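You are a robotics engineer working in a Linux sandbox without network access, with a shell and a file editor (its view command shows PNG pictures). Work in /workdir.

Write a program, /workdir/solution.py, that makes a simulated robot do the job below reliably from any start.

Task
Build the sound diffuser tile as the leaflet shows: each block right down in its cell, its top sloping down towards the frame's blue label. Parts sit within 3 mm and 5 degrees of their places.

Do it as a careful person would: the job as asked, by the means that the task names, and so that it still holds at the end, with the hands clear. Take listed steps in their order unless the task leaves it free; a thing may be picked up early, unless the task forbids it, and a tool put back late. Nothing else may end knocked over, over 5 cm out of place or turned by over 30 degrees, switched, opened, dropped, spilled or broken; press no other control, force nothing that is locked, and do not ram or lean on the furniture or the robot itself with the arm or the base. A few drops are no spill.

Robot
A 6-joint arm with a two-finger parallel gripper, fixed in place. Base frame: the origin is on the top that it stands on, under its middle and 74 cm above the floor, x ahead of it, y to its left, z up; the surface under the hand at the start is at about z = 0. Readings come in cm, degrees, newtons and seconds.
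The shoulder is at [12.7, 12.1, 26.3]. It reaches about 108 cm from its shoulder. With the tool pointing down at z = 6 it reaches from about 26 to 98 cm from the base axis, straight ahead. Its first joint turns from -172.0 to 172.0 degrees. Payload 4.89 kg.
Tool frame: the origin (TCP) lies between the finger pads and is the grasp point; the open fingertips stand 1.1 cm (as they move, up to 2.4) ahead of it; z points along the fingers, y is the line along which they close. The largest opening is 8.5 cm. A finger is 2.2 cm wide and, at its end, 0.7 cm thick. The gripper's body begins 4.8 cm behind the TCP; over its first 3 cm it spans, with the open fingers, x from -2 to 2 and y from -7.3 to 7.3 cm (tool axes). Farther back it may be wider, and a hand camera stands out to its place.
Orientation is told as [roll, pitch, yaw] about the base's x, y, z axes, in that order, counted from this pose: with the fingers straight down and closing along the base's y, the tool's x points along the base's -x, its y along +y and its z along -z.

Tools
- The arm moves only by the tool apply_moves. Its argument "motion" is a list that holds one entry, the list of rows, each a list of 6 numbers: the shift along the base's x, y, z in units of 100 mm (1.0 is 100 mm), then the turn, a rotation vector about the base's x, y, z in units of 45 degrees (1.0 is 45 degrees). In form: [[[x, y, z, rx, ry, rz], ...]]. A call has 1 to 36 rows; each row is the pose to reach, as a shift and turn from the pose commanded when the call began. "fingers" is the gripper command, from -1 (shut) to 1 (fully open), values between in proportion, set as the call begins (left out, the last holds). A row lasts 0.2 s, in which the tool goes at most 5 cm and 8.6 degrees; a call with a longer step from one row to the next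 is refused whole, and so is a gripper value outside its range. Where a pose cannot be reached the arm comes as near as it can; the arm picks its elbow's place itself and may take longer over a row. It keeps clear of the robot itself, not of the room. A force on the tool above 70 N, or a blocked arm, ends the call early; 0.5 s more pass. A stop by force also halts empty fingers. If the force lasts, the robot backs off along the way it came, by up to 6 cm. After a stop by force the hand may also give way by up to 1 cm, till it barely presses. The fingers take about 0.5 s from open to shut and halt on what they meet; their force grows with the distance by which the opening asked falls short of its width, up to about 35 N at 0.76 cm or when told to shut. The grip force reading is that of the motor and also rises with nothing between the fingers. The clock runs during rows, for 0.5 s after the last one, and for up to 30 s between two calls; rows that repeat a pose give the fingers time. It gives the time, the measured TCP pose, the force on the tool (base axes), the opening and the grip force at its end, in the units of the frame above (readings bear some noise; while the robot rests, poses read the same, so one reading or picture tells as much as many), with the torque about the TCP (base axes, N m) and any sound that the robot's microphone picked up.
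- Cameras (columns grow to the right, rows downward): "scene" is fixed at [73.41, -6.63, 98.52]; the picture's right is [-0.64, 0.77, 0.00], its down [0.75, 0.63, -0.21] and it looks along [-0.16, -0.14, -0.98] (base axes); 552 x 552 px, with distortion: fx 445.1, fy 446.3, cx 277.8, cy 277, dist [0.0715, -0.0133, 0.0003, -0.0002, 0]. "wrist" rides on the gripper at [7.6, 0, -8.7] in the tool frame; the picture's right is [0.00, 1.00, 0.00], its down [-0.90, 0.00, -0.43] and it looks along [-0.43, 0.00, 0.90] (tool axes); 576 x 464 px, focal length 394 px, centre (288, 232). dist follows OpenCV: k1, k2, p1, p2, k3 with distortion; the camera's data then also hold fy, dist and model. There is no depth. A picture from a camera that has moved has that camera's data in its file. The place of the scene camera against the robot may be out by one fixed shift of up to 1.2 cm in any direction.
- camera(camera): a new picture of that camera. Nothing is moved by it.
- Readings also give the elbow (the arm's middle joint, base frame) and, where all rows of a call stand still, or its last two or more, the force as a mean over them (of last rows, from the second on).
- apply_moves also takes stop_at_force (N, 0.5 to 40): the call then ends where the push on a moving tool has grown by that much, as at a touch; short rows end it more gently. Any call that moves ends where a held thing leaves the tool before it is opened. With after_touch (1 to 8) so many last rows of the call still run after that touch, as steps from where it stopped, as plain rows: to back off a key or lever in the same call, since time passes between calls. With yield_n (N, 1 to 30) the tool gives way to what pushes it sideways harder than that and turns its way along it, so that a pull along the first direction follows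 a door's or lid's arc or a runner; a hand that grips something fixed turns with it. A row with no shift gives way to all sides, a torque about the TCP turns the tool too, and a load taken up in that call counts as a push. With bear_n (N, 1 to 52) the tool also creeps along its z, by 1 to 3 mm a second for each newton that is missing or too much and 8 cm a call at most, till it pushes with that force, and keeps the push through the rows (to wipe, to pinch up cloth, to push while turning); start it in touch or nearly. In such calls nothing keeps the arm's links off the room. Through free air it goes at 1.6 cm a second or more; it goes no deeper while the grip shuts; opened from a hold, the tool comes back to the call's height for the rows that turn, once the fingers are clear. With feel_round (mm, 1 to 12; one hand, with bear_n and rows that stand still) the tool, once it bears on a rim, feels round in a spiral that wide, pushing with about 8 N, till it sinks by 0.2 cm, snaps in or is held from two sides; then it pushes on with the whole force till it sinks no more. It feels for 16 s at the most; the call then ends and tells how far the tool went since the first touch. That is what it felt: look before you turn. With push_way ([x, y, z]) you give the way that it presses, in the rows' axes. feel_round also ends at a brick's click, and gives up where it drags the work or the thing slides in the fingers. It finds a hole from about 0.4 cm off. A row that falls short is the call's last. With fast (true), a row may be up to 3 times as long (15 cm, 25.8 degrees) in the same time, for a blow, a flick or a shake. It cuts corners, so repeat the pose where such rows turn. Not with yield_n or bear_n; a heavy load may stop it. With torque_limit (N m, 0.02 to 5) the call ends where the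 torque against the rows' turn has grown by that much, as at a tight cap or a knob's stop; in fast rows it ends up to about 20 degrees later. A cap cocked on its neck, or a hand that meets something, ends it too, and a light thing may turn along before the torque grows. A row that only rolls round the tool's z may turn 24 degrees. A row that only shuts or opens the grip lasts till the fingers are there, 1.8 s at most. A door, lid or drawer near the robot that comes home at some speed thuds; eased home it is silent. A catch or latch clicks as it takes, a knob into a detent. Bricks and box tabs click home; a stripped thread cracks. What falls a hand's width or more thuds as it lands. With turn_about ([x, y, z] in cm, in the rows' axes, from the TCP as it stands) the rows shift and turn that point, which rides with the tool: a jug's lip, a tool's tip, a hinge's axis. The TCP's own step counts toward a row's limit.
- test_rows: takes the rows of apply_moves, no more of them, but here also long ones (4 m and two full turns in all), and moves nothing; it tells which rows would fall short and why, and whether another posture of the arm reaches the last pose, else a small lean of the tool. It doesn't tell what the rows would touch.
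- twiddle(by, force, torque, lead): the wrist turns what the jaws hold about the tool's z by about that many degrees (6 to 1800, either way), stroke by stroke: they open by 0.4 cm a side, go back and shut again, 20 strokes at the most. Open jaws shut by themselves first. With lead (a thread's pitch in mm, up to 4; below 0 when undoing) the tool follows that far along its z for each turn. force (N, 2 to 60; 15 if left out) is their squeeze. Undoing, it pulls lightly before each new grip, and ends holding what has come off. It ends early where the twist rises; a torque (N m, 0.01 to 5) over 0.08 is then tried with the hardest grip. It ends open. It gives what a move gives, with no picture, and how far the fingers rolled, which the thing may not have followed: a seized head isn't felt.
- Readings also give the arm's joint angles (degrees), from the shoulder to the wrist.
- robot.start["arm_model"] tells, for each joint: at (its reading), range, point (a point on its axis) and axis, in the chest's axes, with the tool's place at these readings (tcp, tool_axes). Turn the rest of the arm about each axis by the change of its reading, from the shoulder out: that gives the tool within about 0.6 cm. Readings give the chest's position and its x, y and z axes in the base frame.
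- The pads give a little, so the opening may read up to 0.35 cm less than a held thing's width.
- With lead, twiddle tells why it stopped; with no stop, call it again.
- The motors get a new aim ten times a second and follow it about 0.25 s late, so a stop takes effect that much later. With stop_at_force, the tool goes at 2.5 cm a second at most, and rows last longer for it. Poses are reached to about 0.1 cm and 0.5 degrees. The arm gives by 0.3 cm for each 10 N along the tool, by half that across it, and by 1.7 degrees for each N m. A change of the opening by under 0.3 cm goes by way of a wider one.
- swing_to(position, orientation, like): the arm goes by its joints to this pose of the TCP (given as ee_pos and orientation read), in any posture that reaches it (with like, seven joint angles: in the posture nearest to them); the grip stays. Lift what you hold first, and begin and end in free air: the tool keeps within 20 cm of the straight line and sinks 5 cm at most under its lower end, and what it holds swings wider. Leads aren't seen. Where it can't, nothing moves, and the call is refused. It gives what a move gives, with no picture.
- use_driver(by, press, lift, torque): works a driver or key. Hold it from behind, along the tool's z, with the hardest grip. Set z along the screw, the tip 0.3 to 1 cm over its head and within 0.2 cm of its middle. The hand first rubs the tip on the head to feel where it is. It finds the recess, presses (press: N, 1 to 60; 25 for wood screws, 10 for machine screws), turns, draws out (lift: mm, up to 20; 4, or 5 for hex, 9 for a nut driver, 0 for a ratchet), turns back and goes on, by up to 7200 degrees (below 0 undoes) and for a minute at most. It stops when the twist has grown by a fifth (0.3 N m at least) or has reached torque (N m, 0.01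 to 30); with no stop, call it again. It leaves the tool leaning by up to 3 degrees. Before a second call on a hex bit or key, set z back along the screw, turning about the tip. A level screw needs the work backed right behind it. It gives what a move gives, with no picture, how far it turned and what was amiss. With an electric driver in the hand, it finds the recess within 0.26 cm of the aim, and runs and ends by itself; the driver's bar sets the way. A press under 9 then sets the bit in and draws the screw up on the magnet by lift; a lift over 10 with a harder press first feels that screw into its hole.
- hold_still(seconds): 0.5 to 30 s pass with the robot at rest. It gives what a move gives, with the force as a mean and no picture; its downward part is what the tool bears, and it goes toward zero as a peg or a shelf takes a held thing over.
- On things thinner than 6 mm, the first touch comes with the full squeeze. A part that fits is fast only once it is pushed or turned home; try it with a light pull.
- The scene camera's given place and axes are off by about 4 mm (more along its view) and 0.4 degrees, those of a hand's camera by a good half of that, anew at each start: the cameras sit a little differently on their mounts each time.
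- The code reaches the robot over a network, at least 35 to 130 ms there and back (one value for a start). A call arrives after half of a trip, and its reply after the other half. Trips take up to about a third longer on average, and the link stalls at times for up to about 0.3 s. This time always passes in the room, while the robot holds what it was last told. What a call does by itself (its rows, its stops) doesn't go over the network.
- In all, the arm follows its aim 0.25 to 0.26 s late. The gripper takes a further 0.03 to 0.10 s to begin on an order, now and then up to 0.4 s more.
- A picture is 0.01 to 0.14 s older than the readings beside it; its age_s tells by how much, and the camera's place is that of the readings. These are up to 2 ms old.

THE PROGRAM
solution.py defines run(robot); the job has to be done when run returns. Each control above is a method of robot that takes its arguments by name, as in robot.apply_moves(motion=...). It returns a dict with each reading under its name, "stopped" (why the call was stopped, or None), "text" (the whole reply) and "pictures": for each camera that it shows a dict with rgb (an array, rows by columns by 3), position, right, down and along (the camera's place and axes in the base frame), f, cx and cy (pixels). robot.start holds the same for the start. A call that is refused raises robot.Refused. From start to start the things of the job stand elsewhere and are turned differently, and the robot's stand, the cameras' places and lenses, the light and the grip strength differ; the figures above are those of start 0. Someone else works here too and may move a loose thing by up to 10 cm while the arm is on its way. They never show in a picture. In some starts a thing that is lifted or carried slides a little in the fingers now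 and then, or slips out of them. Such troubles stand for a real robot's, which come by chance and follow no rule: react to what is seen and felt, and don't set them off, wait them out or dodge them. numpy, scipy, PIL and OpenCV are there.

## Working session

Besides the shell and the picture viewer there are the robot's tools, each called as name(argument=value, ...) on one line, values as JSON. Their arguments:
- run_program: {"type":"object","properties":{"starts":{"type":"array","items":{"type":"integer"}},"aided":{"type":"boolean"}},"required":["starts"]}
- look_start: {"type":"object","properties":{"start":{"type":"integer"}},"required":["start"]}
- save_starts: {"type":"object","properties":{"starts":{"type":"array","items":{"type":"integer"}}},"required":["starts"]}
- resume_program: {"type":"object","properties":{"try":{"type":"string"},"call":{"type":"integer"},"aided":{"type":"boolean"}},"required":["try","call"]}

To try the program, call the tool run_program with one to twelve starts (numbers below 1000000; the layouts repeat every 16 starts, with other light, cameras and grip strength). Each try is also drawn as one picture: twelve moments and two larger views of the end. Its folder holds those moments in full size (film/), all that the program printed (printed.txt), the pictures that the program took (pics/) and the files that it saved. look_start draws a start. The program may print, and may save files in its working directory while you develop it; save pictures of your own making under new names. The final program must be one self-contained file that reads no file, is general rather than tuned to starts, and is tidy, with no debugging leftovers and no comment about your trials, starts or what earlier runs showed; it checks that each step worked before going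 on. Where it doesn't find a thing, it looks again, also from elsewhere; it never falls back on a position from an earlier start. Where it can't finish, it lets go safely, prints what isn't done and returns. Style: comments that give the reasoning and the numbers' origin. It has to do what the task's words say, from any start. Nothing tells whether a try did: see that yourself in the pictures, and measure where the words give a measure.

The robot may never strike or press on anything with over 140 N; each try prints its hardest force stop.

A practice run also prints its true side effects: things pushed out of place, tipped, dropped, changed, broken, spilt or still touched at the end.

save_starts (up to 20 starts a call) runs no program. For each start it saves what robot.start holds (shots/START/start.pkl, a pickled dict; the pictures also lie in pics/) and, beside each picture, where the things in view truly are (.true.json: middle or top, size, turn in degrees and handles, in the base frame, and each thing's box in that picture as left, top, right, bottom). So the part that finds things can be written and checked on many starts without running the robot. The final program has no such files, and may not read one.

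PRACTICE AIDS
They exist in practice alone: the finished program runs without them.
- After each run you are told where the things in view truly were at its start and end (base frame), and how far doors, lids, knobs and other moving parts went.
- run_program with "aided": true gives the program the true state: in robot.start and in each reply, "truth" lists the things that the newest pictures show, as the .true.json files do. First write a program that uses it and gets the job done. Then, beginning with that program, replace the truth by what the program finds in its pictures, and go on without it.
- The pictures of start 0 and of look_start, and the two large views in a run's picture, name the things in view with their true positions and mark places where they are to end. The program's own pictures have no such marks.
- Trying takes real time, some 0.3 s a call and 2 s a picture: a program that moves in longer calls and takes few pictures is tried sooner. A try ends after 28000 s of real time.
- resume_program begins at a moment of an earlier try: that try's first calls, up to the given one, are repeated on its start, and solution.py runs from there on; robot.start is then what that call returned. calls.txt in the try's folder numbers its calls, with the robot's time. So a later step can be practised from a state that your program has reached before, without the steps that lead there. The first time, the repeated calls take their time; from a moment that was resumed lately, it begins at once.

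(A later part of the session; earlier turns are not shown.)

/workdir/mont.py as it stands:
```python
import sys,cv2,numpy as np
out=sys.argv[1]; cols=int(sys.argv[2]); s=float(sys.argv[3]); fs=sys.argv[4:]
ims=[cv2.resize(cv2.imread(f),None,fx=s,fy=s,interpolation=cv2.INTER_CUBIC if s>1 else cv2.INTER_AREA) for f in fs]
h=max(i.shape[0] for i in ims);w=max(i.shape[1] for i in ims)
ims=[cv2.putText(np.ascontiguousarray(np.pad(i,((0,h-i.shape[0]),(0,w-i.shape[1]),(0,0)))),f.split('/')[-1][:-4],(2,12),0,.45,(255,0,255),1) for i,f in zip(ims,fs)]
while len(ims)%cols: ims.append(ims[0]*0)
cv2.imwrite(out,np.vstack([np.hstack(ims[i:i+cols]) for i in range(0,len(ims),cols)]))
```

run_program(starts=[48,50,51,53,54,57,58,60])

```text
start 48: the program ran to its end; ended at 399 s after 192 calls; force stops 0; side effects: none; picture: runs/027_start48/film.png
truly, at the start (base frame, cm): diffuser frame middle [61.9, -28.7, 1.3], turned 178.0 degrees; short diffuser block middle [81.6, -28.3, 2.3], turned -55.0 degrees; short diffuser block middle [33.1, -18.1, 2.3], turned -162.0 degrees; medium diffuser block middle [46.2, -17.1, 3.5], turned 7.0 degrees; medium diffuser block middle [77.6, -12.1, 3.5], turned 60.0 degrees; medium diffuser block middle [45.9, -42.9, 3.5], turned 83.0 degrees; tall diffuser block middle [80.0, -42.1, 4.8], turned -92.0 degrees; tall diffuser block middle [24.5, -27.3, 4.8], turned 172.0 degrees; tall diffuser block middle [90.3, -33.4, 4.8], turned -40.0 degrees; tallest diffuser block middle [92.3, -23.9, 6.0], turned 81.0 degrees; leaflet middle [63.2, -57.2, 20.3], turned -179.0 degrees
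truly, at the end (base frame, cm): diffuser frame middle [62.0, -28.5, 1.3], turned 178.0 degrees; short diffuser block middle [64.3, -33.5, 3.4], turned 178.0 degrees; short diffuser block middle [64.7, -23.8, 3.4], turned 178.0 degrees; medium diffuser block middle [54.6, -33.1, 4.6], turned 178.0 degrees; medium diffuser block middle [69.6, -23.9, 4.6], turned 178.0 degrees; medium diffuser block middle [59.6, -28.4, 4.6], turned 178.0 degrees; tall diffuser block middle [69.2, -33.7, 5.9], turned 178.0 degrees; tall diffuser block middle [54.8, -28.2, 5.9], turned 177.0 degrees; tall diffuser block middle [59.9, -23.6, 5.9], turned 178.0 degrees; tallest diffuser block middle [59.4, -33.3, 7.1], turned 177.0 degrees; tallest diffuser block middle [64.5, -28.6, 7.1], turned 177.0 degrees; leaflet middle [63.2, -57.2, 20.3], turned -179.0 degrees
The tile is built.

start 50: the program ran to its end; ended at 709 s after 309 calls; force stops 0; side effects: none; picture: runs/027_start50/film.png
truly, at the start (base frame, cm): diffuser frame middle [55.5, -33.4, 1.3], turned 176.0 degrees; short diffuser block middle [70.4, -11.3, 2.3], turned -84.0 degrees; short diffuser block middle [43.1, -10.9, 2.3], turned -173.0 degrees; medium diffuser block middle [49.2, -19.6, 3.5], turned 1.0 degrees; medium diffuser block middle [80.6, -5.7, 3.5], turned -102.0 degrees; medium diffuser block middle [36.6, -31.2, 3.5], turned 63.0 degrees; tall diffuser block middle [72.9, -39.0, 4.8], turned 82.0 degrees; tall diffuser block middle [27.0, -41.5, 4.8], turned -61.0 degrees; tall diffuser block middle [83.7, -42.5, 4.8], turned -10.0 degrees; tallest diffuser block middle [36.9, -40.1, 6.0], turned -36.0 degrees; tallest diffuser block middle [88.3, -29.4, 6.0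], turned -64.0 degrees
truly, at the end (base frame, cm): diffuser frame middle [55.5, -33.0, 1.3], turned 176.0 degrees; short diffuser block middle [57.6, -38.1, 3.4], turned 176.0 degrees; short diffuser block middle [58.3, -28.3, 3.4], turned 175.0 degrees; medium diffuser block middle [47.8, -37.3, 4.6], turned 176.0 degrees; medium diffuser block middle [63.2, -28.7, 4.6], turned 176.0 degrees; medium diffuser block middle [53.1, -32.8, 4.6], turned 175.0 degrees; tall diffuser block middle [62.4, -38.4, 5.9], turned 175.0 degrees; tall diffuser block middle [48.2, -32.4, 5.9], turned 175.0 degrees; tall diffuser block middle [53.5, -27.9, 5.9], turned 176.0 degrees; tallest diffuser block middle [57.9, -33.2, 7.1], turned 175.0 degrees; tallest diffuser block middle [52.7, -37.6, 7.1], turned 176.0 degrees; leaflet middle [58.4, -57.2, 20.3], turned -179.0 degrees
Looking again: a yellow block is not where it was.
Looking again: the arm was stopped on its way.
Looking again: the frame is not where it was.
Looking again: the arm was stopped on its way.
The tile is built.

start 51: the program ran to its end; ended at 824 s after 420 calls; force stops 0; side effects: none; picture: runs/027_start51/film.png
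truly, at the start (base frame, cm): diffuser frame middle [14.2, -57.0, 1.3], turned 137.0 degrees; short diffuser block middle [32.7, -41.3, 2.3], turned -113.0 degrees; short diffuser block middle [10.4, -30.5, 2.3], turned 104.0 degrees; medium diffuser block middle [42.4, -65.6, 3.5], turned 0.0 degrees; medium diffuser block middle [4.0, -34.9, 3.5], turned 58.0 degrees; tall diffuser block middle [27.3, -65.9, 4.8], turned 134.0 degrees; tall diffuser block middle [-10.1, -27.3, 4.8], turned 17.0 degrees; tall diffuser block middle [31.9, -71.9, 4.8], turned 36.0 degrees; tallest diffuser block middle [-6.7, -44.8, 6.0], turned 108.0 degrees; tallest diffuser block middle [32.3, -80.8, 6.0], turned -38.0 degrees
truly, at the end (base frame, cm): diffuser frame middle [14.2, -56.9, 1.3], turned 137.0 degrees; short diffuser block middle [12.6, -62.2, 3.4], turned 137.0 degrees; short diffuser block middle [19.4, -55.1, 3.4], turned 137.0 degrees; medium diffuser block middle [12.5, -55.3, 4.6], turned 136.0 degrees; medium diffuser block middle [22.9, -58.4, 4.6], turned 137.0 degrees; medium diffuser block middle [5.5, -55.5, 4.6], turned 137.0 degrees; tall diffuser block middle [16.2, -65.5, 5.9], turned 137.0 degrees; tall diffuser block middle [-13.2, -25.3, 4.8], turned 14.0 degrees; tall diffuser block middle [15.8, -51.7, 5.9], turned 137.0 degrees; tallest diffuser block middle [-6.7, -44.8, 6.0], turned 108.0 degrees; tallest diffuser block middle [32.3, -80.8, 6.0], turned -38.0 degrees; small valve middle [-18.2, -7.2, 3.9], turned 135.0 degrees; valve shield middle [-22.5, -23.5, 2.7], turned -45.0 degrees; output valve middle [-24.7, -9.2, 5.5], turned 135.0 degrees
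Looking again: the arm was stopped on its way.
Looking again: a teal block is not where it was.
Looking again: the block was lost in lifting it.
Looking again: the arm was stopped on its way.
Looking again: the block was lost in lifting it.
Looking again: the grip failed.
Looking again: no white block can be gripped.
Looking again: no white block can be gripped.
Looking again: no white block can be gripped.
Looking again: no white block can be gripped.
Looking again: no white block can be gripped.
Looking again: no white block can be gripped.
Looking again: there is no clear way.
Looking again: no white block can be gripped.
Looking again: no white block can be gripped.
Looking again: no white block can be gripped.
Looking again: no white block can be gripped.
Looking again: no white block can be gripped.
Looking again: no white block can be gripped.
Looking again: no white block can be gripped.
Looking again: no white block can be gripped.
Looking again: there is no clear way.
Looking again: no white block can be gripped.
Looking again: no white block can be gripped.
Not done: the white block in row 2, column 4 of the map.
Not done: the red block in row 1, column 3 of the map.
Not done: the red block in row 2, column 2 of the map.

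start 53: the program ran to its end; ended at 485 s after 228 calls; force stops 0; side effects: none; picture: runs/027_start53/film.png
truly, at the start (base frame, cm): diffuser frame middle [55.8, -41.3, 1.3], turned 3.0 degrees; short diffuser block middle [81.8, -24.9, 2.3], turned -120.0 degrees; short diffuser block middle [30.4, -24.1, 2.3], turned 167.0 degrees; medium diffuser block middle [47.9, -19.9, 3.5], turned 41.0 degrees; medium diffuser block middle [85.9, -8.2, 3.5], turned 95.0 degrees; medium diffuser block middle [39.7, -23.9, 3.5], turned 75.0 degrees; tall diffuser block middle [72.7, -33.5, 4.8], turned 44.0 degrees; tall diffuser block middle [26.7, -33.6, 4.8], turned 161.0 degrees; tall diffuser block middle [81.2, -42.5, 4.8], turned 42.0 degrees; tallest diffuser block middle [32.6, -46.3, 6.0], turned 20.0 degrees; tallest diffuser block middle [89.3, -40.3, 6.0], turned -60.0 degrees
truly, at the end (base frame, cm): diffuser frame middle [55.8, -37.6, 1.3], turned 3.0 degrees; short diffuser block middle [53.2, -32.9, 3.4], turned 3.0 degrees; short diffuser block middle [53.6, -42.6, 3.4], turned 3.0 degrees; medium diffuser block middle [62.9, -32.4, 4.6], turned 3.0 degrees; medium diffuser block middle [48.7, -42.8, 4.6], turned 2.0 degrees; medium diffuser block middle [58.3, -37.5, 4.6], turned 3.0 degrees; tall diffuser block middle [48.3, -33.1, 5.9], turned 3.0 degrees; tall diffuser block middle [58.5, -42.4, 5.9], turned 3.0 degrees; tall diffuser block middle [63.1, -37.3, 5.9], turned 3.0 degrees; tallest diffuser block middle [58.0, -32.7, 7.1], turned 3.0 degrees; tallest diffuser block middle [53.4, -37.8, 7.1], turned 3.0 degrees; leaflet middle [58.0, -57.4, 20.3], turned 180.0 degrees
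Looking again: a yellow block is not where it was.
The tile is built.

start 54: the program ran to its end; ended at 587 s after 256 calls; force stops 0; side effects: none; picture: runs/027_start54/film.png
truly, at the start (base frame, cm): diffuser frame middle [68.1, -34.8, 1.3], turned 35.0 degrees; short diffuser block middle [74.7, -14.5, 2.3], turned -94.0 degrees; short diffuser block middle [38.1, -20.7, 2.3], turned 148.0 degrees; medium diffuser block middle [62.3, -14.7, 3.5], turned 9.0 degrees; medium diffuser block middle [88.7, -10.4, 3.5], turned -114.0 degrees; medium diffuser block middle [47.1, -23.4, 3.5], turned 83.0 degrees; tall diffuser block middle [93.3, -29.2, 4.8], turned -44.0 degrees; tall diffuser block middle [33.1, -36.1, 4.8], turned -97.0 degrees; tall diffuser block middle [87.6, -39.5, 4.8], turned 23.0 degrees; tallest diffuser block middle [41.6, -31.3, 6.0], turned 170.0 degrees; tallest diffuser block middle [101.0, -38.4, 6.0], turned 34.0 degrees
truly, at the end (base frame, cm): diffuser frame middle [60.7, -34.8, 1.3], turned 20.0 degrees; short diffuser block middle [56.8, -31.1, 3.4], turned 20.0 degrees; short diffuser block middle [60.1, -40.2, 3.4], turned 20.0 degrees; medium diffuser block middle [63.0, -33.9, 4.6], turned 20.0 degrees; medium diffuser block middle [55.6, -41.9, 4.6], turned 20.0 degrees; medium diffuser block middle [65.9, -27.7, 4.6], turned 20.0 degrees; tall diffuser block middle [67.6, -32.2, 5.9], turned 20.0 degrees; tall diffuser block middle [64.7, -38.5, 5.9], turned 20.0 degrees; tall diffuser block middle [52.2, -32.8, 5.9], turned 21.0 degrees; tallest diffuser block middle [61.3, -29.4, 7.1], turned 20.0 degrees; tallest diffuser block middle [58.4, -35.6, 7.1], turned 20.0 degrees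; leaflet middle [68.6, -56.8, 20.3], turned -180.0 degrees
Looking again: the frame is not where it was.
The tile is built.

start 57: the program ran to its end; ended at 503 s after 241 calls; force stops 0; side effects: none; picture: runs/027_start57/film.png
truly, at the start (base frame, cm): diffuser frame middle [59.4, -38.8, 1.3], turned 80.0 degrees; short diffuser block middle [69.8, -15.6, 2.3], turned -125.0 degrees; medium diffuser block middle [44.4, -22.6, 3.5], turned 132.0 degrees; medium diffuser block middle [85.3, -24.1, 3.5], turned 122.0 degrees; medium diffuser block middle [41.9, -33.3, 3.5], turned 90.0 degrees; tall diffuser block middle [74.6, -32.7, 4.8], turned -154.0 degrees; tall diffuser block middle [32.2, -43.7, 4.8], turned 87.0 degrees; tall diffuser block middle [78.9, -40.5, 4.8], turned 16.0 degrees; tallest diffuser block middle [41.6, -42.9, 6.0], turned 144.0 degrees; tallest diffuser block middle [90.9, -37.0, 6.0], turned -172.0 degrees
truly, at the end (base frame, cm): diffuser frame middle [56.3, -32.5, 1.3], turned 81.0 degrees; short diffuser block middle [51.1, -34.1, 3.4], turned 81.0 degrees; short diffuser block middle [60.8, -35.6, 3.4], turned 81.0 degrees; medium diffuser block middle [56.7, -30.0, 4.6], turned 81.0 degrees; medium diffuser block middle [60.0, -40.5, 4.6], turned 81.0 degrees; medium diffuser block middle [52.6, -24.5, 4.6], turned 81.0 degrees; tall diffuser block middle [50.4, -39.0, 5.9], turned 81.0 degrees; tall diffuser block middle [57.5, -25.2, 5.9], turned 81.0 degrees; tall diffuser block middle [61.5, -30.8, 5.9], turned 82.0 degrees; tallest diffuser block middle [51.9, -29.3, 7.1], turned 81.0 degrees; tallest diffuser block middle [56.0, -34.9, 7.1], turned 81.0 degrees; leaflet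 middle [58.4, -57.4, 20.3], turned -179.0 degrees
Looking again: the frame is not where it was.
Looking again: the arm was stopped on its way.
The tile is built.

start 58: the program ran to its end; ended at 462 s after 195 calls; force stops 0; side effects: none; picture: runs/027_start58/film.png
truly, at the start (base frame, cm): diffuser frame middle [58.8, -28.1, 1.3], turned 157.0 degrees; short diffuser block middle [78.1, -25.7, 2.3], turned -123.0 degrees; short diffuser block middle [35.7, -11.5, 2.3], turned -175.0 degrees; medium diffuser block middle [48.3, -11.2, 3.5], turned 31.0 degrees; medium diffuser block middle [81.0, -11.9, 3.5], turned 117.0 degrees; medium diffuser block middle [37.6, -21.9, 3.5], turned 92.0 degrees; tall diffuser block middle [81.3, -33.4, 4.8], turned -130.0 degrees; tall diffuser block middle [28.3, -32.1, 4.8], turned -136.0 degrees; tall diffuser block middle [85.2, -44.0, 4.8], turned -10.0 degrees; tallest diffuser block middle [33.1, -48.1, 6.0], turned 179.0 degrees; tallest diffuser block middle [91.3, -23.8, 6.0], turned -58.0 degrees; leaflet middle [59.0, -57.3, 20.3], turned 178.0 degrees
truly, at the end (base frame, cm): diffuser frame middle [58.9, -27.9, 1.3], turned 157.0 degrees; short diffuser block middle [59.3, -33.4, 3.4], turned 157.0 degrees; short diffuser block middle [63.1, -24.4, 3.4], turned 157.0 degrees; medium diffuser block middle [50.2, -29.6, 4.6], turned 157.0 degrees; medium diffuser block middle [67.6, -26.3, 4.6], turned 157.0 degrees; medium diffuser block middle [56.7, -26.9, 4.6], turned 157.0 degrees; tall diffuser block middle [63.8, -35.3, 5.9], turned 157.0 degrees; tall diffuser block middle [52.1, -25.0, 5.9], turned 157.0 degrees; tall diffuser block middle [58.6, -22.5,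 5.9], turned 157.0 degrees; tallest diffuser block middle [61.1, -28.8, 7.1], turned 157.0 degrees; tallest diffuser block middle [54.8, -31.5, 7.1], turned 157.0 degrees; leaflet middle [59.0, -57.3, 20.3], turned 178.0 degrees
The tile is built.

start 60: the program ran to its end; ended at 524 s after 248 calls; force stops 0; side effects: none; picture: runs/027_start60/film.png
truly, at the start (base frame, cm): diffuser frame middle [52.0, -33.6, 1.3], turned 170.0 degrees; short diffuser block middle [70.5, -22.7, 2.3], turned -113.0 degrees; short diffuser block middle [29.2, -19.7, 2.3], turned -177.0 degrees; medium diffuser block middle [38.8, -16.4, 3.5], turned 23.0 degrees; medium diffuser block middle [85.7, -10.0, 3.5], turned 99.0 degrees; medium diffuser block middle [31.6, -30.4, 3.5], turned 85.0 degrees; tall diffuser block middle [72.9, -33.7, 4.8], turned 163.0 degrees; tall diffuser block middle [22.2, -37.1, 4.8], turned -105.0 degrees; tall diffuser block middle [75.0, -41.2, 4.8], turned -21.0 degrees; tallest diffuser block middle [31.2, -40.5, 6.0], turned 66.0 degrees; tallest diffuser block middle [87.3, -44.3, 6.0], turned 137.0 degrees; leaflet middle [53.0, -57.4, 20.3], turned 180.0 degrees
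truly, at the end (base frame, cm): diffuser frame middle [52.0, -33.4, 1.3], turned 170.0 degrees; short diffuser block middle [53.6, -38.6, 3.4], turned 170.0 degrees; short diffuser block middle [55.3, -29.0, 3.4], turned 170.0 degrees; medium diffuser block middle [49.7, -33.0, 4.6], turned 170.0 degrees; medium diffuser block middle [60.1, -29.8, 4.6], turned 171.0 degrees; medium diffuser block middle [44.0, -37.0, 4.6], turned 171.0 degrees; tall diffuser block middle [58.5, -39.4, 5.9], turned 170.0 degrees; tall diffuser block middle [44.9, -32.2, 5.9], turned 171.0 degrees; tall diffuser block middle [50.5, -28.2, 5.9], turned 170.0 degrees; tallest diffuser block middle [48.8, -37.8, 7.1], turned 170.0 degrees; tallest diffuser block middle [54.4, -33.8, 7.1], turned 170.0 degrees; leaflet middle [53.0, -57.4, 20.3], turned 180.0 degrees
Looking again: the arm was stopped on its way.
Looking again: the arm was stopped on its way.
The tile is built.
```

```bash
cd /workdir && cat lg.sh; grep -v "   cand" runs/027_start51/log.txt | cut -c1-200 | sed -n 1,175p
```

```text
#!/bin/bash
grep -v "  first\|  push\| frame 0\|cameras\| seat (\|^[a-z]\|bearings\|leaflet\|before closing 0.[6-9]" /workdir/runs/$1/log.txt | sed 's/^[0-9]*s //; s/stopped in row/row/; s/the commanded pose.*one//' | cut -c1-${2:-220}
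5s t=4 bearings 0 0.71 [  3.92 -64.74]
22s t=22 frame 0.87 [ 0.17 -0.19] 0.35
29s t=29 leaflet 0.73 [  4.08 -64.79] 134.72 wyrt-rtwtyw-
31s t=33 SETBACK the arm was stopped on its way None [ 11.23 -33.18  55.63]
49s t=48 frame 0.69 [0.43 0.06] 0.58
49s t=48 cameras [ 0.16  0.11 -0.55 -0.3  -0.31 -0.09] [-0.32  0.09 -0.11 -0.04 -0.11  0.18]
56s t=48 survey [] 6 [('r', -6.9, -44.8, 5.6, 108, 1.0), ('r', 32.2, -80.8, 5.6, -38, 1.0), ('t', 42.3, -65.7, 3.1, 0, 1.0), ('t', 24.0, -31.9, 3.1, -50, 1.0), ('y', 32.6, -41.4, 1.8, -113, 1.0), ('y'
68s t=60 examine yellow 0.84 0.96 0.09 0.08 1.00 0.00
73s t=65 before closing 0.89 0.07 [ 0.   -0.07 -0.02]
94s t=82 hold 0.93 [-0.01  0.1   0.51] 3.29
94s t=82 frame 0.80 [-0.13 -0.05] 0.06
98s t=87   first 0.03 [0.06 0.03] [ 0.6 -0.5  0.7]
101s t=89   push {} -0.00 [ 0.04  2.54 10.63]
101s t=89 in (0, 1) -0.00 [ 0.04  2.54 10.63]
106s t=93 frame 0.88 [0.   0.01] 0.02
106s t=93 seat (0, 1) 0.86 0.86 (0.9374977, 1.0) [0.   0.02 0.09] 0.51
115s t=100 examine yellow 0.82 0.85 0.06 1.12 1.00 0.00
119s t=105 before closing 0.83 0.04 [ 0.02 -0.01 -0.12]
133s t=115 hold 0.96 [0.03 0.03 0.03] 0.38
137s t=120 down 0.07 [0.  0.4 0. ]
141s t=123 examine yellow 0.88 0.88 0.06 0.68 1.00 0.00
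150s t=132 examine yellow 0.79 0.84 0.12 0.23 1.00 0.00
155s t=138 before closing 0.77 0.02 [-0.01 -0.    0.01]
168s t=148 hold 0.78 [-0.05 -0.02  0.12] 0.52
168s t=148 frame 0.70 [-0.02 -0.1 ] 0.05
171s t=152   first 1.23 [0.05 0.04] [-0.9  0.1 -0.6]
175s t=154   push {} -0.14 [-0.62  1.76  7.78]
175s t=154 in (2, 1) -0.14 [-0.62  1.76  7.78]
178s t=158 frame 0.71 [ 0.02 -0.06] 0.21
178s t=158 seat (2, 1) 0.86 0.86 (0.85618085, 1.0) [-0.01  0.    0.04] 0.55
187s t=164 examine teal 0.81 0.96 0.13 0.06 1.00 0.00
192s t=171 before closing 0.93 0.02 [ 0.01 -0.09 -0.1 ]
206s t=182 hold 0.93 [-0.   -0.03 -0.02] 0.18
206s t=182 frame 0.86 [0.03 0.14] 0.07
210s t=187   first 0.02 [0.03 0.04] [0.  0.  1.3]
214s t=190   push {} 0.01 [ 0.11  2.75 10.96]
214s t=190 in (0, 3) 0.01 [ 0.11  2.75 10.96]
218s t=193 frame 0.90 [ 0.01 -0.04] 0.09
218s t=193 seat (0, 3) 0.92 0.92 (0.9833342, 1.0) [0.01 0.01 0.14] 1.38
224s t=198 examine teal 0.77 0.91 0.21 1.30 1.00 0.00
230s t=205 before closing 0.86 0.03 [-0.06 -0.02 -0.03]
245s t=218 hold 0.78 [0.05 0.05 0.07] 0.50
245s t=218 frame 0.74 [-0.03 -0.06] 0.00
252s t=224   first 1.13 [0.   0.05] [ 0.  -0.8 -0.6]
255s t=227   push {} -0.08 [0.34 2.1  7.57]
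255s t=227 in (1, 2) -0.08 [0.34 2.1  7.57]
259s t=231 frame 0.74 [ 0.02 -0.02] 0.17
259s t=231 seat (1, 2) 0.91 0.91 (0.9495549, 0.8876405) [-0.01 -0.01 -0.08] 0.76
270s t=239 examine teal 0.81 0.89 0.11 0.36 1.00 0.00
277s t=247 before closing 0.04 0.28 [-0.01  0.07 -0.16]
277s t=247 SETBACK a teal block is not where it was None [ 42.31 -65.49   6.44]
298s t=267 frame 0.69 [-0.21 -0.23] 0.17
298s t=267 cameras [ 0.16  0.11 -0.55 -0.3  -0.31 -0.09] [ 0.03  0.5   0.05  0.17 -0.27  0.09]
301s t=267 survey [] 3 [('r', -6.8, -44.6, 5.6, 108, 1.0), ('r', 32.0, -80.8, 5.6, -38, 1.0), ('t', 49.0, -72.5, 3.1, 4, 1.0), ('w', 31.7, -71.8, 4.3, 36, 1.0), ('w', 27.2, -65.8, 4.3, 133, 1.0), ('w'
310s t=278 examine teal 0.83 0.92 0.13 0.56 1.00 0.00
315s t=283 before closing 0.88 0.05 [-0.05  0.    0.02]
331s t=295 hold 0.98 [-0.03 -0.    0.02] 0.47
331s t=295 frame 0.75 [-0.17 -0.04] 0.20
338s t=300   first 1.24 [-0.02 -0.04] [-0.1  0.3  0.2]
341s t=303   push {} -0.06 [-0.73  1.5   7.69]
341s t=303 in (2, 0) -0.06 [-0.73  1.5   7.69]
346s t=307 frame 0.77 [0.01 0.03] 0.08
346s t=307 seat (2, 0) 0.90 0.90 (0.9177395, 1.0) [-0.01  0.01 -0.03] 0.19
353s t=314 examine white 0.83 0.94 0.21 0.27 1.00 0.00
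358s t=319 before closing 0.87 0.08 [-0.02  0.   -0.08]
362s t=323 SETBACK the block was lost in lifting it stopped in row 5: the held thing left the tool; the commanded pose is now the measured one [ 27.32 -65.89  12.52]
376s t=337 SETBACK the arm was stopped on its way None [ 13.16 -31.01  54.98]
389s t=348 frame 0.67 [-0.01 -0.03] 0.49
389s t=348 cameras [ 0.16  0.11 -0.55 -0.3  -0.31 -0.09] [ 0.08  0.18  0.12  0.07 -0.26 -0.02]
392s t=348 survey [] 3 [('r', -6.9, -44.8, 5.6, 108, 1.0), ('r', 32.0, -80.8, 5.6, -38, 1.0), ('w', 31.6, -71.8, 4.3, 36, 1.0), ('w', 27.1, -65.8, 4.3, 134, 1.0), ('w', -10.2, -27.2, 4.3, 17, 1.0)]
400s t=354 examine white 0.72 0.95 0.28 0.09 1.00 0.00
406s t=362 before closing 0.87 0.04 [-0.03  0.04  0.03]
409s t=366 SETBACK the block was lost in lifting it stopped in row 5: the held thing left the tool; the commanded pose is now the measured one [ 27.36 -65.83  12.62]
425s t=381 frame 0.68 [-0.01 -0.19] 0.03
426s t=381 cameras [ 0.16  0.11 -0.55 -0.3  -0.31 -0.09] [ 0.02  0.23  0.11  0.06 -0.25 -0.01]
428s t=381 survey [] 4 [('r', 32.0, -80.8, 5.6, -38, 1.0), ('r', -6.8, -44.7, 5.6, 108, 1.0), ('w', 31.6, -71.9, 4.3, 37, 1.0), ('w', 27.0, -66.2, 4.3, 131, 1.0), ('w', -10.2, -27.2, 4.3, 17, 1.0)]
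437s t=391 examine white 0.82 0.87 0.16 0.38 1.00 -0.00
441s t=399 before closing 0.93 0.02 [-0.   -0.08  0.02]
452s t=407 hold 0.94 [ 0.03  0.01 -0.02] 0.24
452s t=407 frame 0.77 [-0.19 -0.09] 0.11
458s t=414   first 0.01 [0.02 0.05] [ 0.1 -0.1  0.6]
462s t=417   push {} 0.01 [-0.47  2.56 10.29]
462s t=417 in (0, 0) 0.01 [-0.47  2.56 10.29]
465s t=420 frame 0.75 [-0.01 -0.01] 0.01
465s t=420 seat (0, 0) 0.92 0.92 (0.9914019, 1.0) [-0.    0.01 -0.05] 0.59
474s t=430 examine white 0.82 0.92 0.18 0.93 1.00 0.00
478s t=435 before closing 0.89 0.04 [ 0.01 -0.01 -0.13]
490s t=444 hold 0.89 [0.08 0.05 0.07] 0.45
490s t=444 frame 0.76 [0.08 0.  ] 0.07
499s t=452   first -0.06 [-0.05  0.05] [-0.3  0.6 -0.4]
503s t=454   push {} -0.07 [ 0.5   2.81 10.34]
503s t=454 in (2, 2) -0.07 [ 0.5   2.81 10.34]
507s t=458 frame 0.72 [-0.02 -0.02] 0.00
507s t=458 seat (2, 2) 0.94 0.94 (0.99388856, 1.0) [-0.   -0.01 -0.05] 0.32
516s t=468 examine white 0.84 0.86 0.14 0.04 1.00 0.00
520s t=474 before closing 0.84 0.02 [ 0.03  0.03 -0.11]
521s t=475 SETBACK the grip failed None [ -8.07 -28.32   5.54]
537s t=493 frame 0.69 [0.1  0.18] 1.74
537s t=493 cameras [ 0.16  0.11 -0.55 -0.3  -0.31 -0.09] [-1.04  0.17  0.45 -0.    0.33  0.15]
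540s t=493 survey [] 0 [('r', 32.0, -80.7, 5.6, -38, 1.0), ('r', -6.7, -44.7, 5.6, 109, 1.0), ('w', -13.2, -25.1, 4.3, 13, 1.0)]
542s t=493 SETBACK no white block can be gripped None [ 38.52 -75.45  44.54]
557s t=513 frame 0.74 [ 0.12 -0.19] 0.12
557s t=513 cameras [ 0.16  0.11 -0.55 -0.3  -0.31 -0.09] [-0.19 -0.01  0.05 -0.1  -0.15  0.05]
560s t=513 survey [] 15 [('r', 32.0, -80.8, 5.6, -38, 1.0), ('r', -6.8, -44.8, 5.6, 108, 1.0), ('w', -13.2, -25.2, 4.3, 13, 1.0)]
562s t=513 SETBACK no white block can be gripped None [ 10.14 -20.7   43.72]
576s t=531 frame 0.74 [ 0.06 -0.16] 0.13
576s t=531 cameras [ 0.16  0.11 -0.55 -0.3  -0.31 -0.09] [-0.13 -0.07  0.05 -0.13 -0.2   0.15]
580s t=531 survey [] 14 [('r', -6.8, -44.7, 5.6, 108, 1.0), ('r', 32.1, -80.7, 5.6, -38, 1.0), ('w', -13.2, -25.1, 4.3, 13, 1.0)]
582s t=531 SETBACK no white block can be gripped None [ 55.25 -51.92  39.75]
602s t=550 frame 0.64 [0.22 0.26] 1.25
602s t=550 cameras [ 0.16  0.11 -0.55 -0.3  -0.31 -0.09] [-0.35  0.08  0.16 -0.07 -0.08  0.06]
605s t=550 survey [] 9 [('r', -6.7, -44.6, 5.6, 109, 1.0), ('r', 32.1, -80.8, 5.6, -38, 1.0), ('w', -13.1, -25.2, 4.3, 14, 1.0)]
606s t=550 SETBACK no white block can be gripped None [  8.12 -23.34  39.79]
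622s t=566 frame 0.68 [0.23 0.27] 1.60
623s t=566 cameras [ 0.16  0.11 -0.55 -0.3  -0.31 -0.09] [-0.33 -0.    0.13 -0.07 -0.06  0.02]
626s t=566 survey [] 5 [('r', 32.0, -80.8, 5.6, -38, 1.0), ('r', -6.8, -44.8, 5.6, 108, 1.0), ('w', -13.3, -25.2, 4.3, 14, 1.0)]
627s t=566 SETBACK no white block can be gripped None [ 61.5  -56.45  39.87]
643s t=581 frame 0.70 [ 0.02 -0.09] 0.69
643s t=581 cameras [ 0.16  0.11 -0.55 -0.3  -0.31 -0.09] [-0.28  0.01  0.23 -0.03 -0.11  0.01]
646s t=581 survey [] 9 [('r', -6.8, -44.7, 5.6, 108, 1.0), ('r', 32.0, -80.9, 5.6, -38, 1.0), ('w', -13.3, -25.2, 4.3, 13, 1.0)]
648s t=581 SETBACK no white block can be gripped None [  9.81 -29.02  39.94]
656s t=589 SETBACK there is no clear way None [  1.13 -22.9   43.59]
670s t=602 frame 0.68 [-0.46 -0.18] 0.42
670s t=602 cameras [ 0.16  0.11 -0.55 -0.3  -0.31 -0.09] [-0.14  0.1   0.17 -0.04 -0.17 -0.03]
673s t=602 survey [] 8 [('r', -6.7, -44.6, 5.6, 109, 1.0), ('r', 32.1, -80.7, 5.6, -39, 1.0), ('w', -13.1, -25.2, 4.3, 13, 1.0)]
674s t=602 SETBACK no white block can be gripped None [ 52.68 -65.28  43.56]
691s t=620 frame 0.64 [ 0.24 -0.19] 1.24
691s t=620 cameras [ 0.16  0.11 -0.55 -0.3  -0.31 -0.09] [-0.24  0.07  0.15 -0.06 -0.12  0.02]
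694s t=620 survey [] 5 [('r', -6.8, -44.6, 5.6, 108, 1.0), ('r', 32.1, -80.8, 5.6, -38, 1.0), ('w', -13.2, -25.2, 4.3, 15, 1.0)]
695s t=620 SETBACK no white block can be gripped None [  6.86 -23.6   39.88]
711s t=636 frame 0.73 [0.37 0.03] 0.74
711s t=636 cameras [ 0.16  0.11 -0.55 -0.3  -0.31 -0.09] [-0.21  0.04  0.27 -0.03 -0.18  0.1 ]
714s t=636 survey [] 11 [('r', -6.8, -44.7, 5.6, 108, 1.0), ('r', 32.0, -81.0, 5.6, -39, 1.0), ('w', -13.3, -25.2, 4.3, 14, 1.0)]
716s t=636 SETBACK no white block can be gripped None [ 47.79 -55.37  39.84]
732s t=652 frame 0.69 [ 0.28 -0.09] 0.94
732s t=652 cameras [ 0.16  0.11 -0.55 -0.3  -0.31 -0.09] [-0.21  0.03  0.11 -0.08 -0.14  0.09]
734s t=652 survey [] 11 [('r', -6.8, -44.6, 5.6, 108, 1.0), ('r', 32.1, -80.8, 5.6, -38, 1.0), ('w', -13.3, -25.2, 4.3, 14, 1.0)]
736s t=652 SETBACK no white block can be gripped None [  6.71 -20.75  43.68]
751s t=667 frame 0.70 [ 0.12 -0.17] 0.72
752s t=667 cameras [ 0.16  0.11 -0.55 -0.3  -0.31 -0.09] [-0.48  0.1   0.18 -0.05  0.    0.23]
754s t=667 survey [] 1 [('r', 32.1, -80.7, 5.6, -38, 1.0), ('r', -6.9, -44.7, 5.6, 108, 1.0), ('w', -13.3, -25.1, 4.3, 13, 1.0)]
756s t=667 SETBACK no white block can be gripped None [ 34.22 -76.96  44.58]
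780s t=692 frame 0.74 [ 0.04 -0.19] 1.51
780s t=692 cameras [ 0.16  0.11 -0.55 -0.3  -0.31 -0.09] [-0.59  0.33  0.51  0.13  0.01  0.2 ]
783s t=692 survey [] 19 [('r', 32.2, -80.8, 5.6, -38, 1.0), ('r', -6.7, -44.7, 5.6, 109, 1.0), ('w', -13.1, -25.3, 4.3, 14, 1.0)]
784s t=692 SETBACK no white block can be gripped None [  3.73 -28.73  43.86]
805s t=714 frame 0.70 [-0.53  0.25] 1.62
805s t=714 cameras [ 0.16  0.11 -0.55 -0.3  -0.31 -0.09] [-0.12 -0.04  0.09 -0.09 -0.18 -0.08]
808s t=714 survey [] 14 [('r', -6.8, -44.7, 5.6, 109, 1.0), ('r', 32.0, -80.8, 5.6, -39, 1.0), ('w', -13.4, -25.2, 4.3, 14, 1.0)]
810s t=714 SETBACK no white block can be gripped None [ 59.03 -56.36  39.79]
829s t=733 frame 0.73 [ 0.52 -0.13] 1.02
829s t=733 cameras [ 0.16  0.11 -0.55 -0.3  -0.31 -0.09] [-0.08  0.17  0.16  0.01 -0.25  0.17]
832s t=733 survey [] 4 [('r', 32.1, -80.8, 5.6, -38, 1.0), ('r', -6.9, -44.8, 5.6, 108, 1.0), ('w', -13.3, -25.3, 4.3, 13, 1.0)]
833s t=733 SETBACK no white block can be gripped None [  3.15 -21.79  39.87]
843s t=741 SETBACK there is no clear way None [  2.99 -22.33  43.57]
858s t=753 frame 0.74 [-0.07 -0.06] 0.20
858s t=753 cameras [ 0.16  0.11 -0.55 -0.3  -0.31 -0.09] [-0.5  -0.15  0.14 -0.12 -0.01  0.19]
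861s t=753 survey [] 5 [('r', 32.2, -80.8, 5.6, -38, 1.0), ('r', -6.8, -44.7, 5.6, 108, 1.0), ('w', -13.2, -25.2, 4.3, 14, 1.0)]
863s t=753 SETBACK no white block can be gripped None [ 33.67 -62.19  43.51]
881s t=772 frame 0.75 [-0.    0.36] 2.74
882s t=772 cameras [ 0.16  0.11 -0.55 -0.3  -0.31 -0.09] [-0.68  0.23  0.34  0.05  0.08  0.34]
885s t=772 survey [] 14 [('r', 32.1, -80.9, 5.6, -38, 1.0), ('r', -6.8, -44.7, 5.6, 108, 1.0), ('w', -13.2, -25.1, 4.3, 13, 1.0)]
886s t=772 SETBACK no white block can be gripped None [  2.83 -43.6   39.9 ]
904s t=788 frame 0.66 [-0.17  0.02] 1.95
904s t=788 cameras [ 0.16  0.11 -0.55 -0.3  -0.31 -0.09] [-0.4   0.04  0.23 -0.04 -0.04 -0.03]
917s t=788 survey ['white'] 15 [('r', 32.1, -80.8, 5.6, -39, 1.0), ('r', -6.7, -44.7, 5.6, 107, 1.0)]
941s t=817 frame 0.67 [-0.03 -0.09] 1.21
942s t=817 cameras [ 0.16  0.11 -0.55 -0.3  -0.31 -0.09] [-0.54  0.    0.19 -0.09  0.02  0.06]
947s t=817 survey [] 14 [('r', -6.8, -44.7, 5.6, 108, 1.0), ('r', 32.1, -80.8, 5.6, -39, 1.0), ('w', -13.3, -25.2, 4.3, 14, 1.0)]
```

View /workdir/runs/027_start51/film.png

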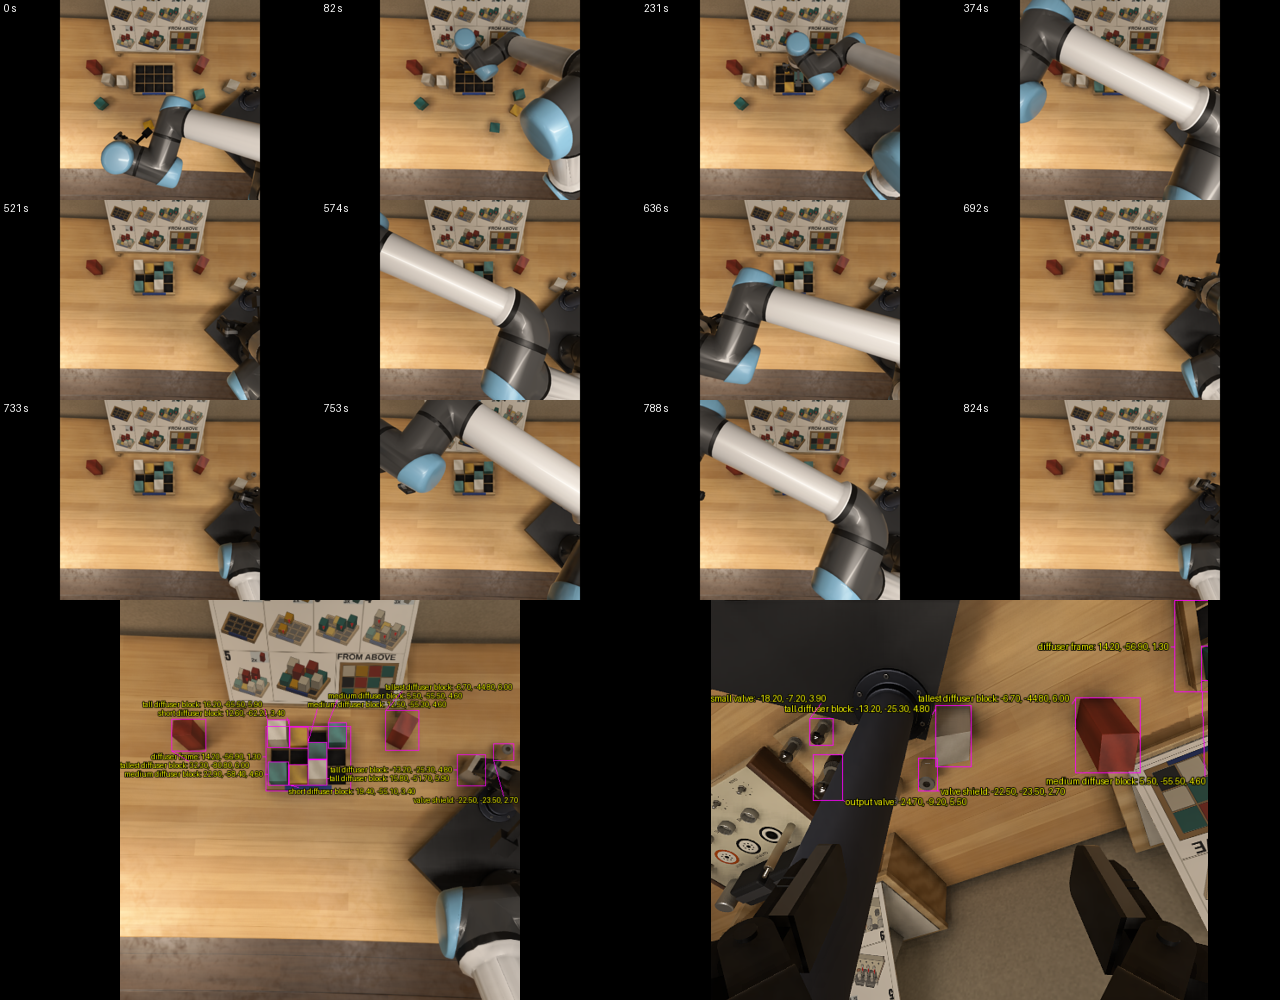

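```bash
cd /workdir && cat pics_at.py; awk '{ if ($0 ~ /4[67][0-9]\.[0-9]/) print }' runs/027_start51/calls.txt | cut -c1-260 | head -30; python pics_at.py 027_start51 466 482
```

```text
import sys,re,glob
# pictures of a run taken between two robot times
def pics_at(run,t0,t1):
    calls=[l.split() for l in open(f'/workdir/runs/{run}/calls.txt')]
    cams=[float(c[1]) for c in calls if c[-1]=='camera']
    fs=sorted(glob.glob(f'/workdir/runs/{run}/pics/*.png'),key=lambda f:int(f.split('/')[-1].split('_')[0]))
    fs=[f for f in fs if int(f.split('/')[-1].split('_')[0])>0]
    fs=fs[len(fs)-len(cams):]
    return [f for f,t in zip(fs,cams) if t0<=t<=t1]
if __name__=='__main__': print(' '.join(pics_at(sys.argv[1],float(sys.argv[2]),float(sys.argv[3]))))
226 462.6 s apply_moves
227 465.5 s apply_moves
228 468.2 s apply_moves
229 468.3 s camera
230 469.9 s apply_moves
231 473.5 s apply_moves
232 473.5 s camera
233 475.1 s apply_moves
234 477.7 s apply_moves
235 479.0 s apply_moves
/workdir/runs/027_start51/pics/263_wrist.png /workdir/runs/027_start51/pics/267_wrist.png
```

```bash
cd /workdir && ls runs/027_start51/pics | sed -n 1,400p | tr '\n' ' ' | cut -c1-3000; python mont.py v/a.png 2 1 runs/027_start51/pics/263_wrist.png runs/027_start51/pics/267_wrist.png
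```

```text
000_scene.json 000_scene.png 000_wrist.json 000_wrist.png 003_scene.json 003_scene.png 005_wrist.json 005_wrist.png 008_wrist.json 008_wrist.png 010_wrist.json 010_wrist.png 013_wrist.json 013_wrist.png 015_wrist.json 015_wrist.png 019_wrist.json 019_wrist.png 024_wrist.json 024_wrist.png 025_scene.json 025_scene.png 029_wrist.json 029_wrist.png 031_wrist.json 031_wrist.png 032_scene.json 032_scene.png 036_wrist.json 036_wrist.png 040_wrist.json 040_wrist.png 048_wrist.json 048_wrist.png 054_wrist.json 054_wrist.png 058_wrist.json 058_wrist.png 062_wrist.json 062_wrist.png 068_wrist.json 068_wrist.png 073_wrist.json 073_wrist.png 078_wrist.json 078_wrist.png 082_wrist.json 082_wrist.png 088_wrist.json 088_wrist.png 094_wrist.json 094_wrist.png 098_wrist.json 098_wrist.png 102_wrist.json 102_wrist.png 108_wrist.json 108_wrist.png 114_wrist.json 114_wrist.png 117_wrist.json 117_wrist.png 121_wrist.json 121_wrist.png 128_wrist.json 128_wrist.png 135_wrist.json 135_wrist.png 138_wrist.json 138_wrist.png 142_wrist.json 142_wrist.png 149_wrist.json 149_wrist.png 150_scene.json 150_scene.png 152_wrist.json 152_wrist.png 154_wrist.json 154_wrist.png 155_scene.json 155_scene.png 158_wrist.json 158_wrist.png 162_wrist.json 162_wrist.png 168_wrist.json 168_wrist.png 175_wrist.json 175_wrist.png 178_wrist.json 178_wrist.png 182_wrist.json 182_wrist.png 189_wrist.json 189_wrist.png 190_scene.json 190_scene.png 192_wrist.json 192_wrist.png 196_wrist.json 196_wrist.png 197_scene.json 197_scene.png 199_wrist.json 199_wrist.png 201_wrist.json 201_wrist.png 202_scene.json 202_scene.png 204_wrist.json 204_wrist.png 207_wrist.json 207_wrist.png 215_wrist.json 215_wrist.png 216_scene.json 216_scene.png 218_wrist.json 218_wrist.png 220_wrist.json 220_wrist.png 221_scene.json 221_scene.png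 224_wrist.json 224_wrist.png 227_wrist.json 227_wrist.png 233_wrist.json 233_wrist.png 239_wrist.json 239_wrist.png 244_wrist.json 244_wrist.png 247_wrist.json 247_wrist.png 252_wrist.json 252_wrist.png 259_wrist.json 259_wrist.png 263_wrist.json 263_wrist.png 267_wrist.json 267_wrist.png 273_wrist.json 273_wrist.png 274_scene.json 274_scene.png 277_wrist.json 277_wrist.png 279_wrist.json 279_wrist.png 280_scene.json 280_scene.png 283_wrist.json 283_wrist.png 284_scene.json 284_scene.png 287_wrist.json 287_wrist.png 290_wrist.json 290_wrist.png 291_scene.json 291_scene.png 294_wrist.json 294_wrist.png 295_scene.json 295_scene.png 298_wrist.json 298_wrist.png 300_wrist.json 300_wrist.png 301_scene.json 301_scene.png 304_wrist.json 304_wrist.png 305_scene.json 305_scene.png 308_wrist.json 308_wrist.png 310_wrist.json 310_wrist.png 311_scene.json 311_scene.png 314_wrist.json 314_wrist.png 315_scene.json 315_scene.png 317_wrist.json 317_wrist.png 320_wrist.json 320_wrist.png 321_scene.json 321_scene.png 324_wrist.json 324_wrist.png 325_scene.json 325_scene.png 327_wrist.json 327_wrist.png 329_wrist.json 329_wrist.png 330_scene.json 330_scene.png 333_wrist.json 333_wrist.png 334_scene.jso
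```

View /workdir/v/a.png

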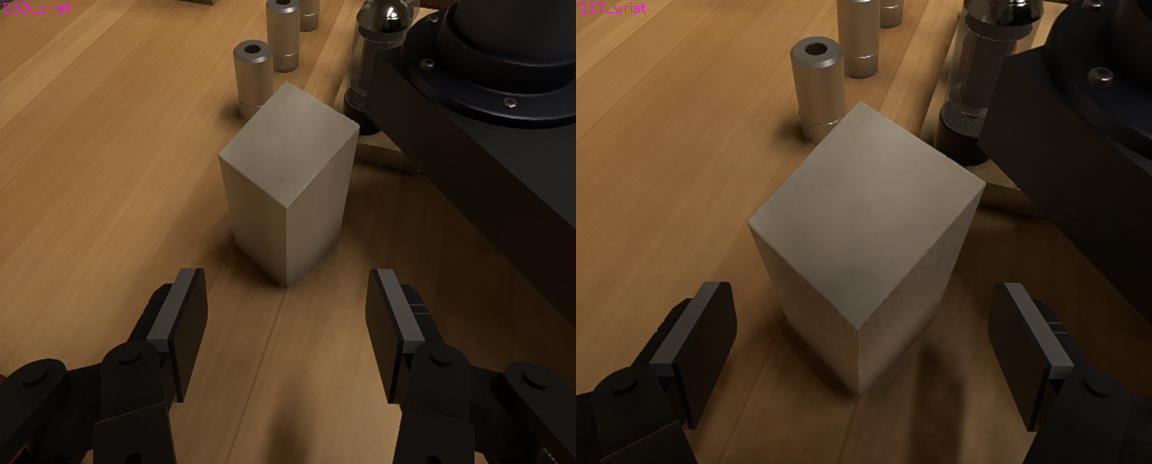

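```bash
cd /workdir && cat dev.py; cat dry.py
```

```text
import glob,pickle,json,time,sys
import numpy as np
np.set_printoptions(precision=2,suppress=True,linewidth=200)
for f in sorted(glob.glob('/workdir/src/[a-y]_*.py')): exec(compile(open(f).read(),f,'exec'))
KN={'short':'yellow','medium':'teal','tall':'white','tallest':'red'}
def tool_of(r): return pose(r['ee_pos'],Rotation.from_euler('xyz',r['orientation'],degrees=True).as_rotvec(degrees=True))@TOOL_DOWN
COL={'yellow':(255,230,0),'teal':(0,220,220),'white':(255,255,255),'red':(255,0,0),'blue':(0,0,255),'dark':(150,0,150),'wood':(70,50,20)}
def classes(v):
    o=sum(v.colour[k][...,None]*np.array(c) for k,c in COL.items())+(1-v.open)[...,None]*np.array([0,90,0])
    return np.clip(o,0,255).astype(np.uint8)
def wire(im,v,solid,c=(255,0,255),s=1):
    p=v.project(solid)
    if p.min()<=-5000: return
    for a,b in EDGES: cv2.line(im,tuple(np.round(((p[a]+.5)*s-.5)*16).astype(int)),tuple(np.round(((p[b]+.5)*s-.5)*16).astype(int)),c,1,cv2.LINE_AA,4)
def save(ims,cols,s=1,f='/workdir/v/a.png'):
    h=max(i.shape[0] for i in ims);w=max(i.shape[1] for i in ims)
    ims=[np.pad(np.clip(i,0,255).astype(np.uint8),((0,h-i.shape[0]),(0,w-i.shape[1]),(0,0))) for i in ims]
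    while len(ims)%cols: ims.append(ims[0]*0)
    o=np.vstack([np.hstack(ims[i:i+cols]) for i in range(0,len(ims),cols)])
    cv2.imwrite(f,cv2.resize(o,None,fx=s,fy=s,interpolation=cv2.INTER_AREA)[:,:,::-1])
def things(s):
    T={}
    for c in ('scene','wrist'):
        for t in json.load(open(f'/workdir/shots/{s}/pics/000_{c}.true.json'))['things']: T[(t['name'],tuple(t['centre']))]=t
    return list(T.values())
def true_frame(T):
    f=[t for t in T if t['name']=='diffuser frame']
    return flat_pose(f[0]['centre'][0],f[0]['centre'][1],f[0]['yaw']) if f else None
def true_blocks(T): return [Block(KN[t['name'].split()[0]],flat_pose(t['centre'][0],t['centre'][1],t['yaw'])) for t in T if t['name'].endswith('diffuser block')]
def tones(v):
    logs=np.log(v.image+4); tone=np.dstack([logs[...,0]-logs[...,1],logs[...,1]-logs[...,2],logs[...,1]])
    return (tone-v.camera.wood).astype(np.float32)
def start_view(s,c='scene'):
    d=pickle.load(open(f'/workdir/shots/{s}/start.pkl','rb')); return View(d['pictures'][c],Camera(.9),tool_of(d),8.5,c=='wrist')
def log_views(s):
    L=pickle.load(open(f'/workdir/runs/004_start{s}/log.pkl','rb')); cams={'scene':Camera(.9),'wrist':Camera(.3)}; V=[]; T={}
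    for r in L[1:]:
        n=list(r['pictures'])[0]; v=View(r['pictures'][n],cams[n],tool_of(r['arm']),8.5,n=='wrist'); v.tag=r['tag']; V.append(v)
        for t in r['truth']: T[(t['name'],tuple(t['centre']))]=t
    return V,list(T.values())
def pic_view(png,cam,opening=8.5,tool=None):
    d=json.load(open(png[:-4]+'.json')); d['rgb']=cv2.imread(png)[:,:,::-1]
    return View(d,cam,tool,opening,'wrist' in png)
def note(*a): pass
PLAN={c:{'w':'white','y':'yellow','r':'red','t':'teal'}[k] for c,k in zip(CELLS,'wyrt-rtwtyw-') if k!='-'}
import re
def all_things(s): return list({(t['name'],tuple(np.round(t['centre'],0))):t for t in things(s%16)+things(s%16+16)}.values())
def run_cam(run):
    l=[l for l in open(f'/workdir/runs/{run}/log.txt') if ' cameras ' in l][0]; a,b=re.findall(r'\[([^\]]*)\]',l)
    w,s=Camera(.3),Camera(.9); w.error=np.array(a.split(),float); s.error=np.array(b.split(),float); return w,s
def run_views(run,name='wrist'):
    cam=run_cam(run)[name!='wrist']
    for f in sorted(glob.glob(f'/workdir/runs/{run}/pics/*_{name}.png')):
        v=pic_view(f,cam,6.5); v.tag=f.split('/')[-1][:3]; yield v
def surveys(run):
    """groups of survey views (wrist+scene) of a run"""
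    w,s=run_cam(run); out=[]; cur=[]; last=None
    fs=sorted(glob.glob(f'/workdir/runs/{run}/pics/*.png'))
    for f in fs[3:]:
        if 'wrist' in f:
            v=pic_view(f,w,8.5); last=v
            if v.given[2,3]>40 and int(f.split('/')[-1][:3])>19: cur.append(v)
            else: cur=[]
        elif cur: v=pic_view(f,s,8.5,last.tool); cur.append(v)
        v.tag=f.split('/')[-1][:3]
        if len(cur)==5: out.append(cur); cur=[]
    return out
exec(open('dev.py').read())
def bench_of(s):
    T=all_things(s)
    B=Bench(); B.frame=true_frame(T); B.loose=true_blocks(T); B.plan=dict(PLAN); B.views=[start_view(s),start_view(s+16),start_view(s,'wrist')]
    l=[t for t in T if t['name']=='leaflet']
    B.leaflet=flat_pose(*l[0]['centre'][:2],l[0]['yaw'])@pose((0,-9.35,0)) if l else {0:flat_pose(63.2,-47.85,-179),9:flat_pose(58.3,-48.05,-179),14:flat_pose(42.8,63.,-91.1)}[s]
    return B
def play(B,verbose=True):
    now=tools_at(np.array([[-30,-24,108,84,90,0]]))[0]; out=[]
    def go(goal,pts):
        nonlocal now
        p=route(now,goal,pts,B.solids()); now=goal
        if p is None: out.append('NOROUTE')
    def do(m):
        nonlocal now
        t=m.block.pose@m.grip.pose; go(backed_off(t,HOVER),hand_points(8.5)); B.loose.remove(m.block); now=raised(t,3.5)
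        pts=np.vstack([hand_points(m.grip.width),skin(put(inverse(m.grip.pose),block_shape(m.block.kind)),1.5)])
        g=m.goal@m.grip.pose
        if m.cell:
            tops=[FLOOR+HEIGHT[o]+RISE for at,o in B.placed.items() if abs(np.subtract(at,m.cell)).max()<2]
            go(raised(g,max([RIM,*tops])+1.5-FLOOR),pts); B.placed[m.cell]=m.block.kind
        else: go(raised(g,3.5),pts); B.loose.append(Block(m.block.kind,m.goal))
        now=backed_off(g,HOVER)
        out.append(f"{m.block.kind[0] if m.cell else m.block.kind[0].upper()+'>'}{'' if m.grip.cost<6 else '#%d'%m.grip.cost}{'' if tilt_of(t)<1 else '/%d'%round(tilt_of(t))}")
    for _ in range(25):
        if not B.open_cells() or not any(b.kind==B.plan[B.open_cells()[0]] for b in B.loose): break
        try:
            if not B.frame_has_room(B.frame):
                goal=B.better_frame_pose(); swept=put(straight(B.frame,goal,1.),FRAME_SHAPE)
                hit=[b for b in B.loose if min(distance_to(s,skin(b.solid,1.)).min() for s in swept)<.6]
                if hit: do(B.move_aside(hit[0],B.ways_to_take(hit[0]),swept)); continue
                g=B.wall_grip(goal); out.append(f'PULL({gap_between(goal,B.frame):.1f},{angle_between(goal,B.frame):.0f})'); B.frame=goal
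            else: do(B.next_move())
        except Setback as e: out.append(str(e)); break
    return ' '.join(out)
if __name__=='__main__':
  for s in map(int,sys.argv[1:]) if sys.argv[1:] else range(16):
    t=time.time(); B=bench_of(s); print(s,len(B.loose),play(B),len(B.placed),f'{time.time()-t:.1f}s',flush=True)
```

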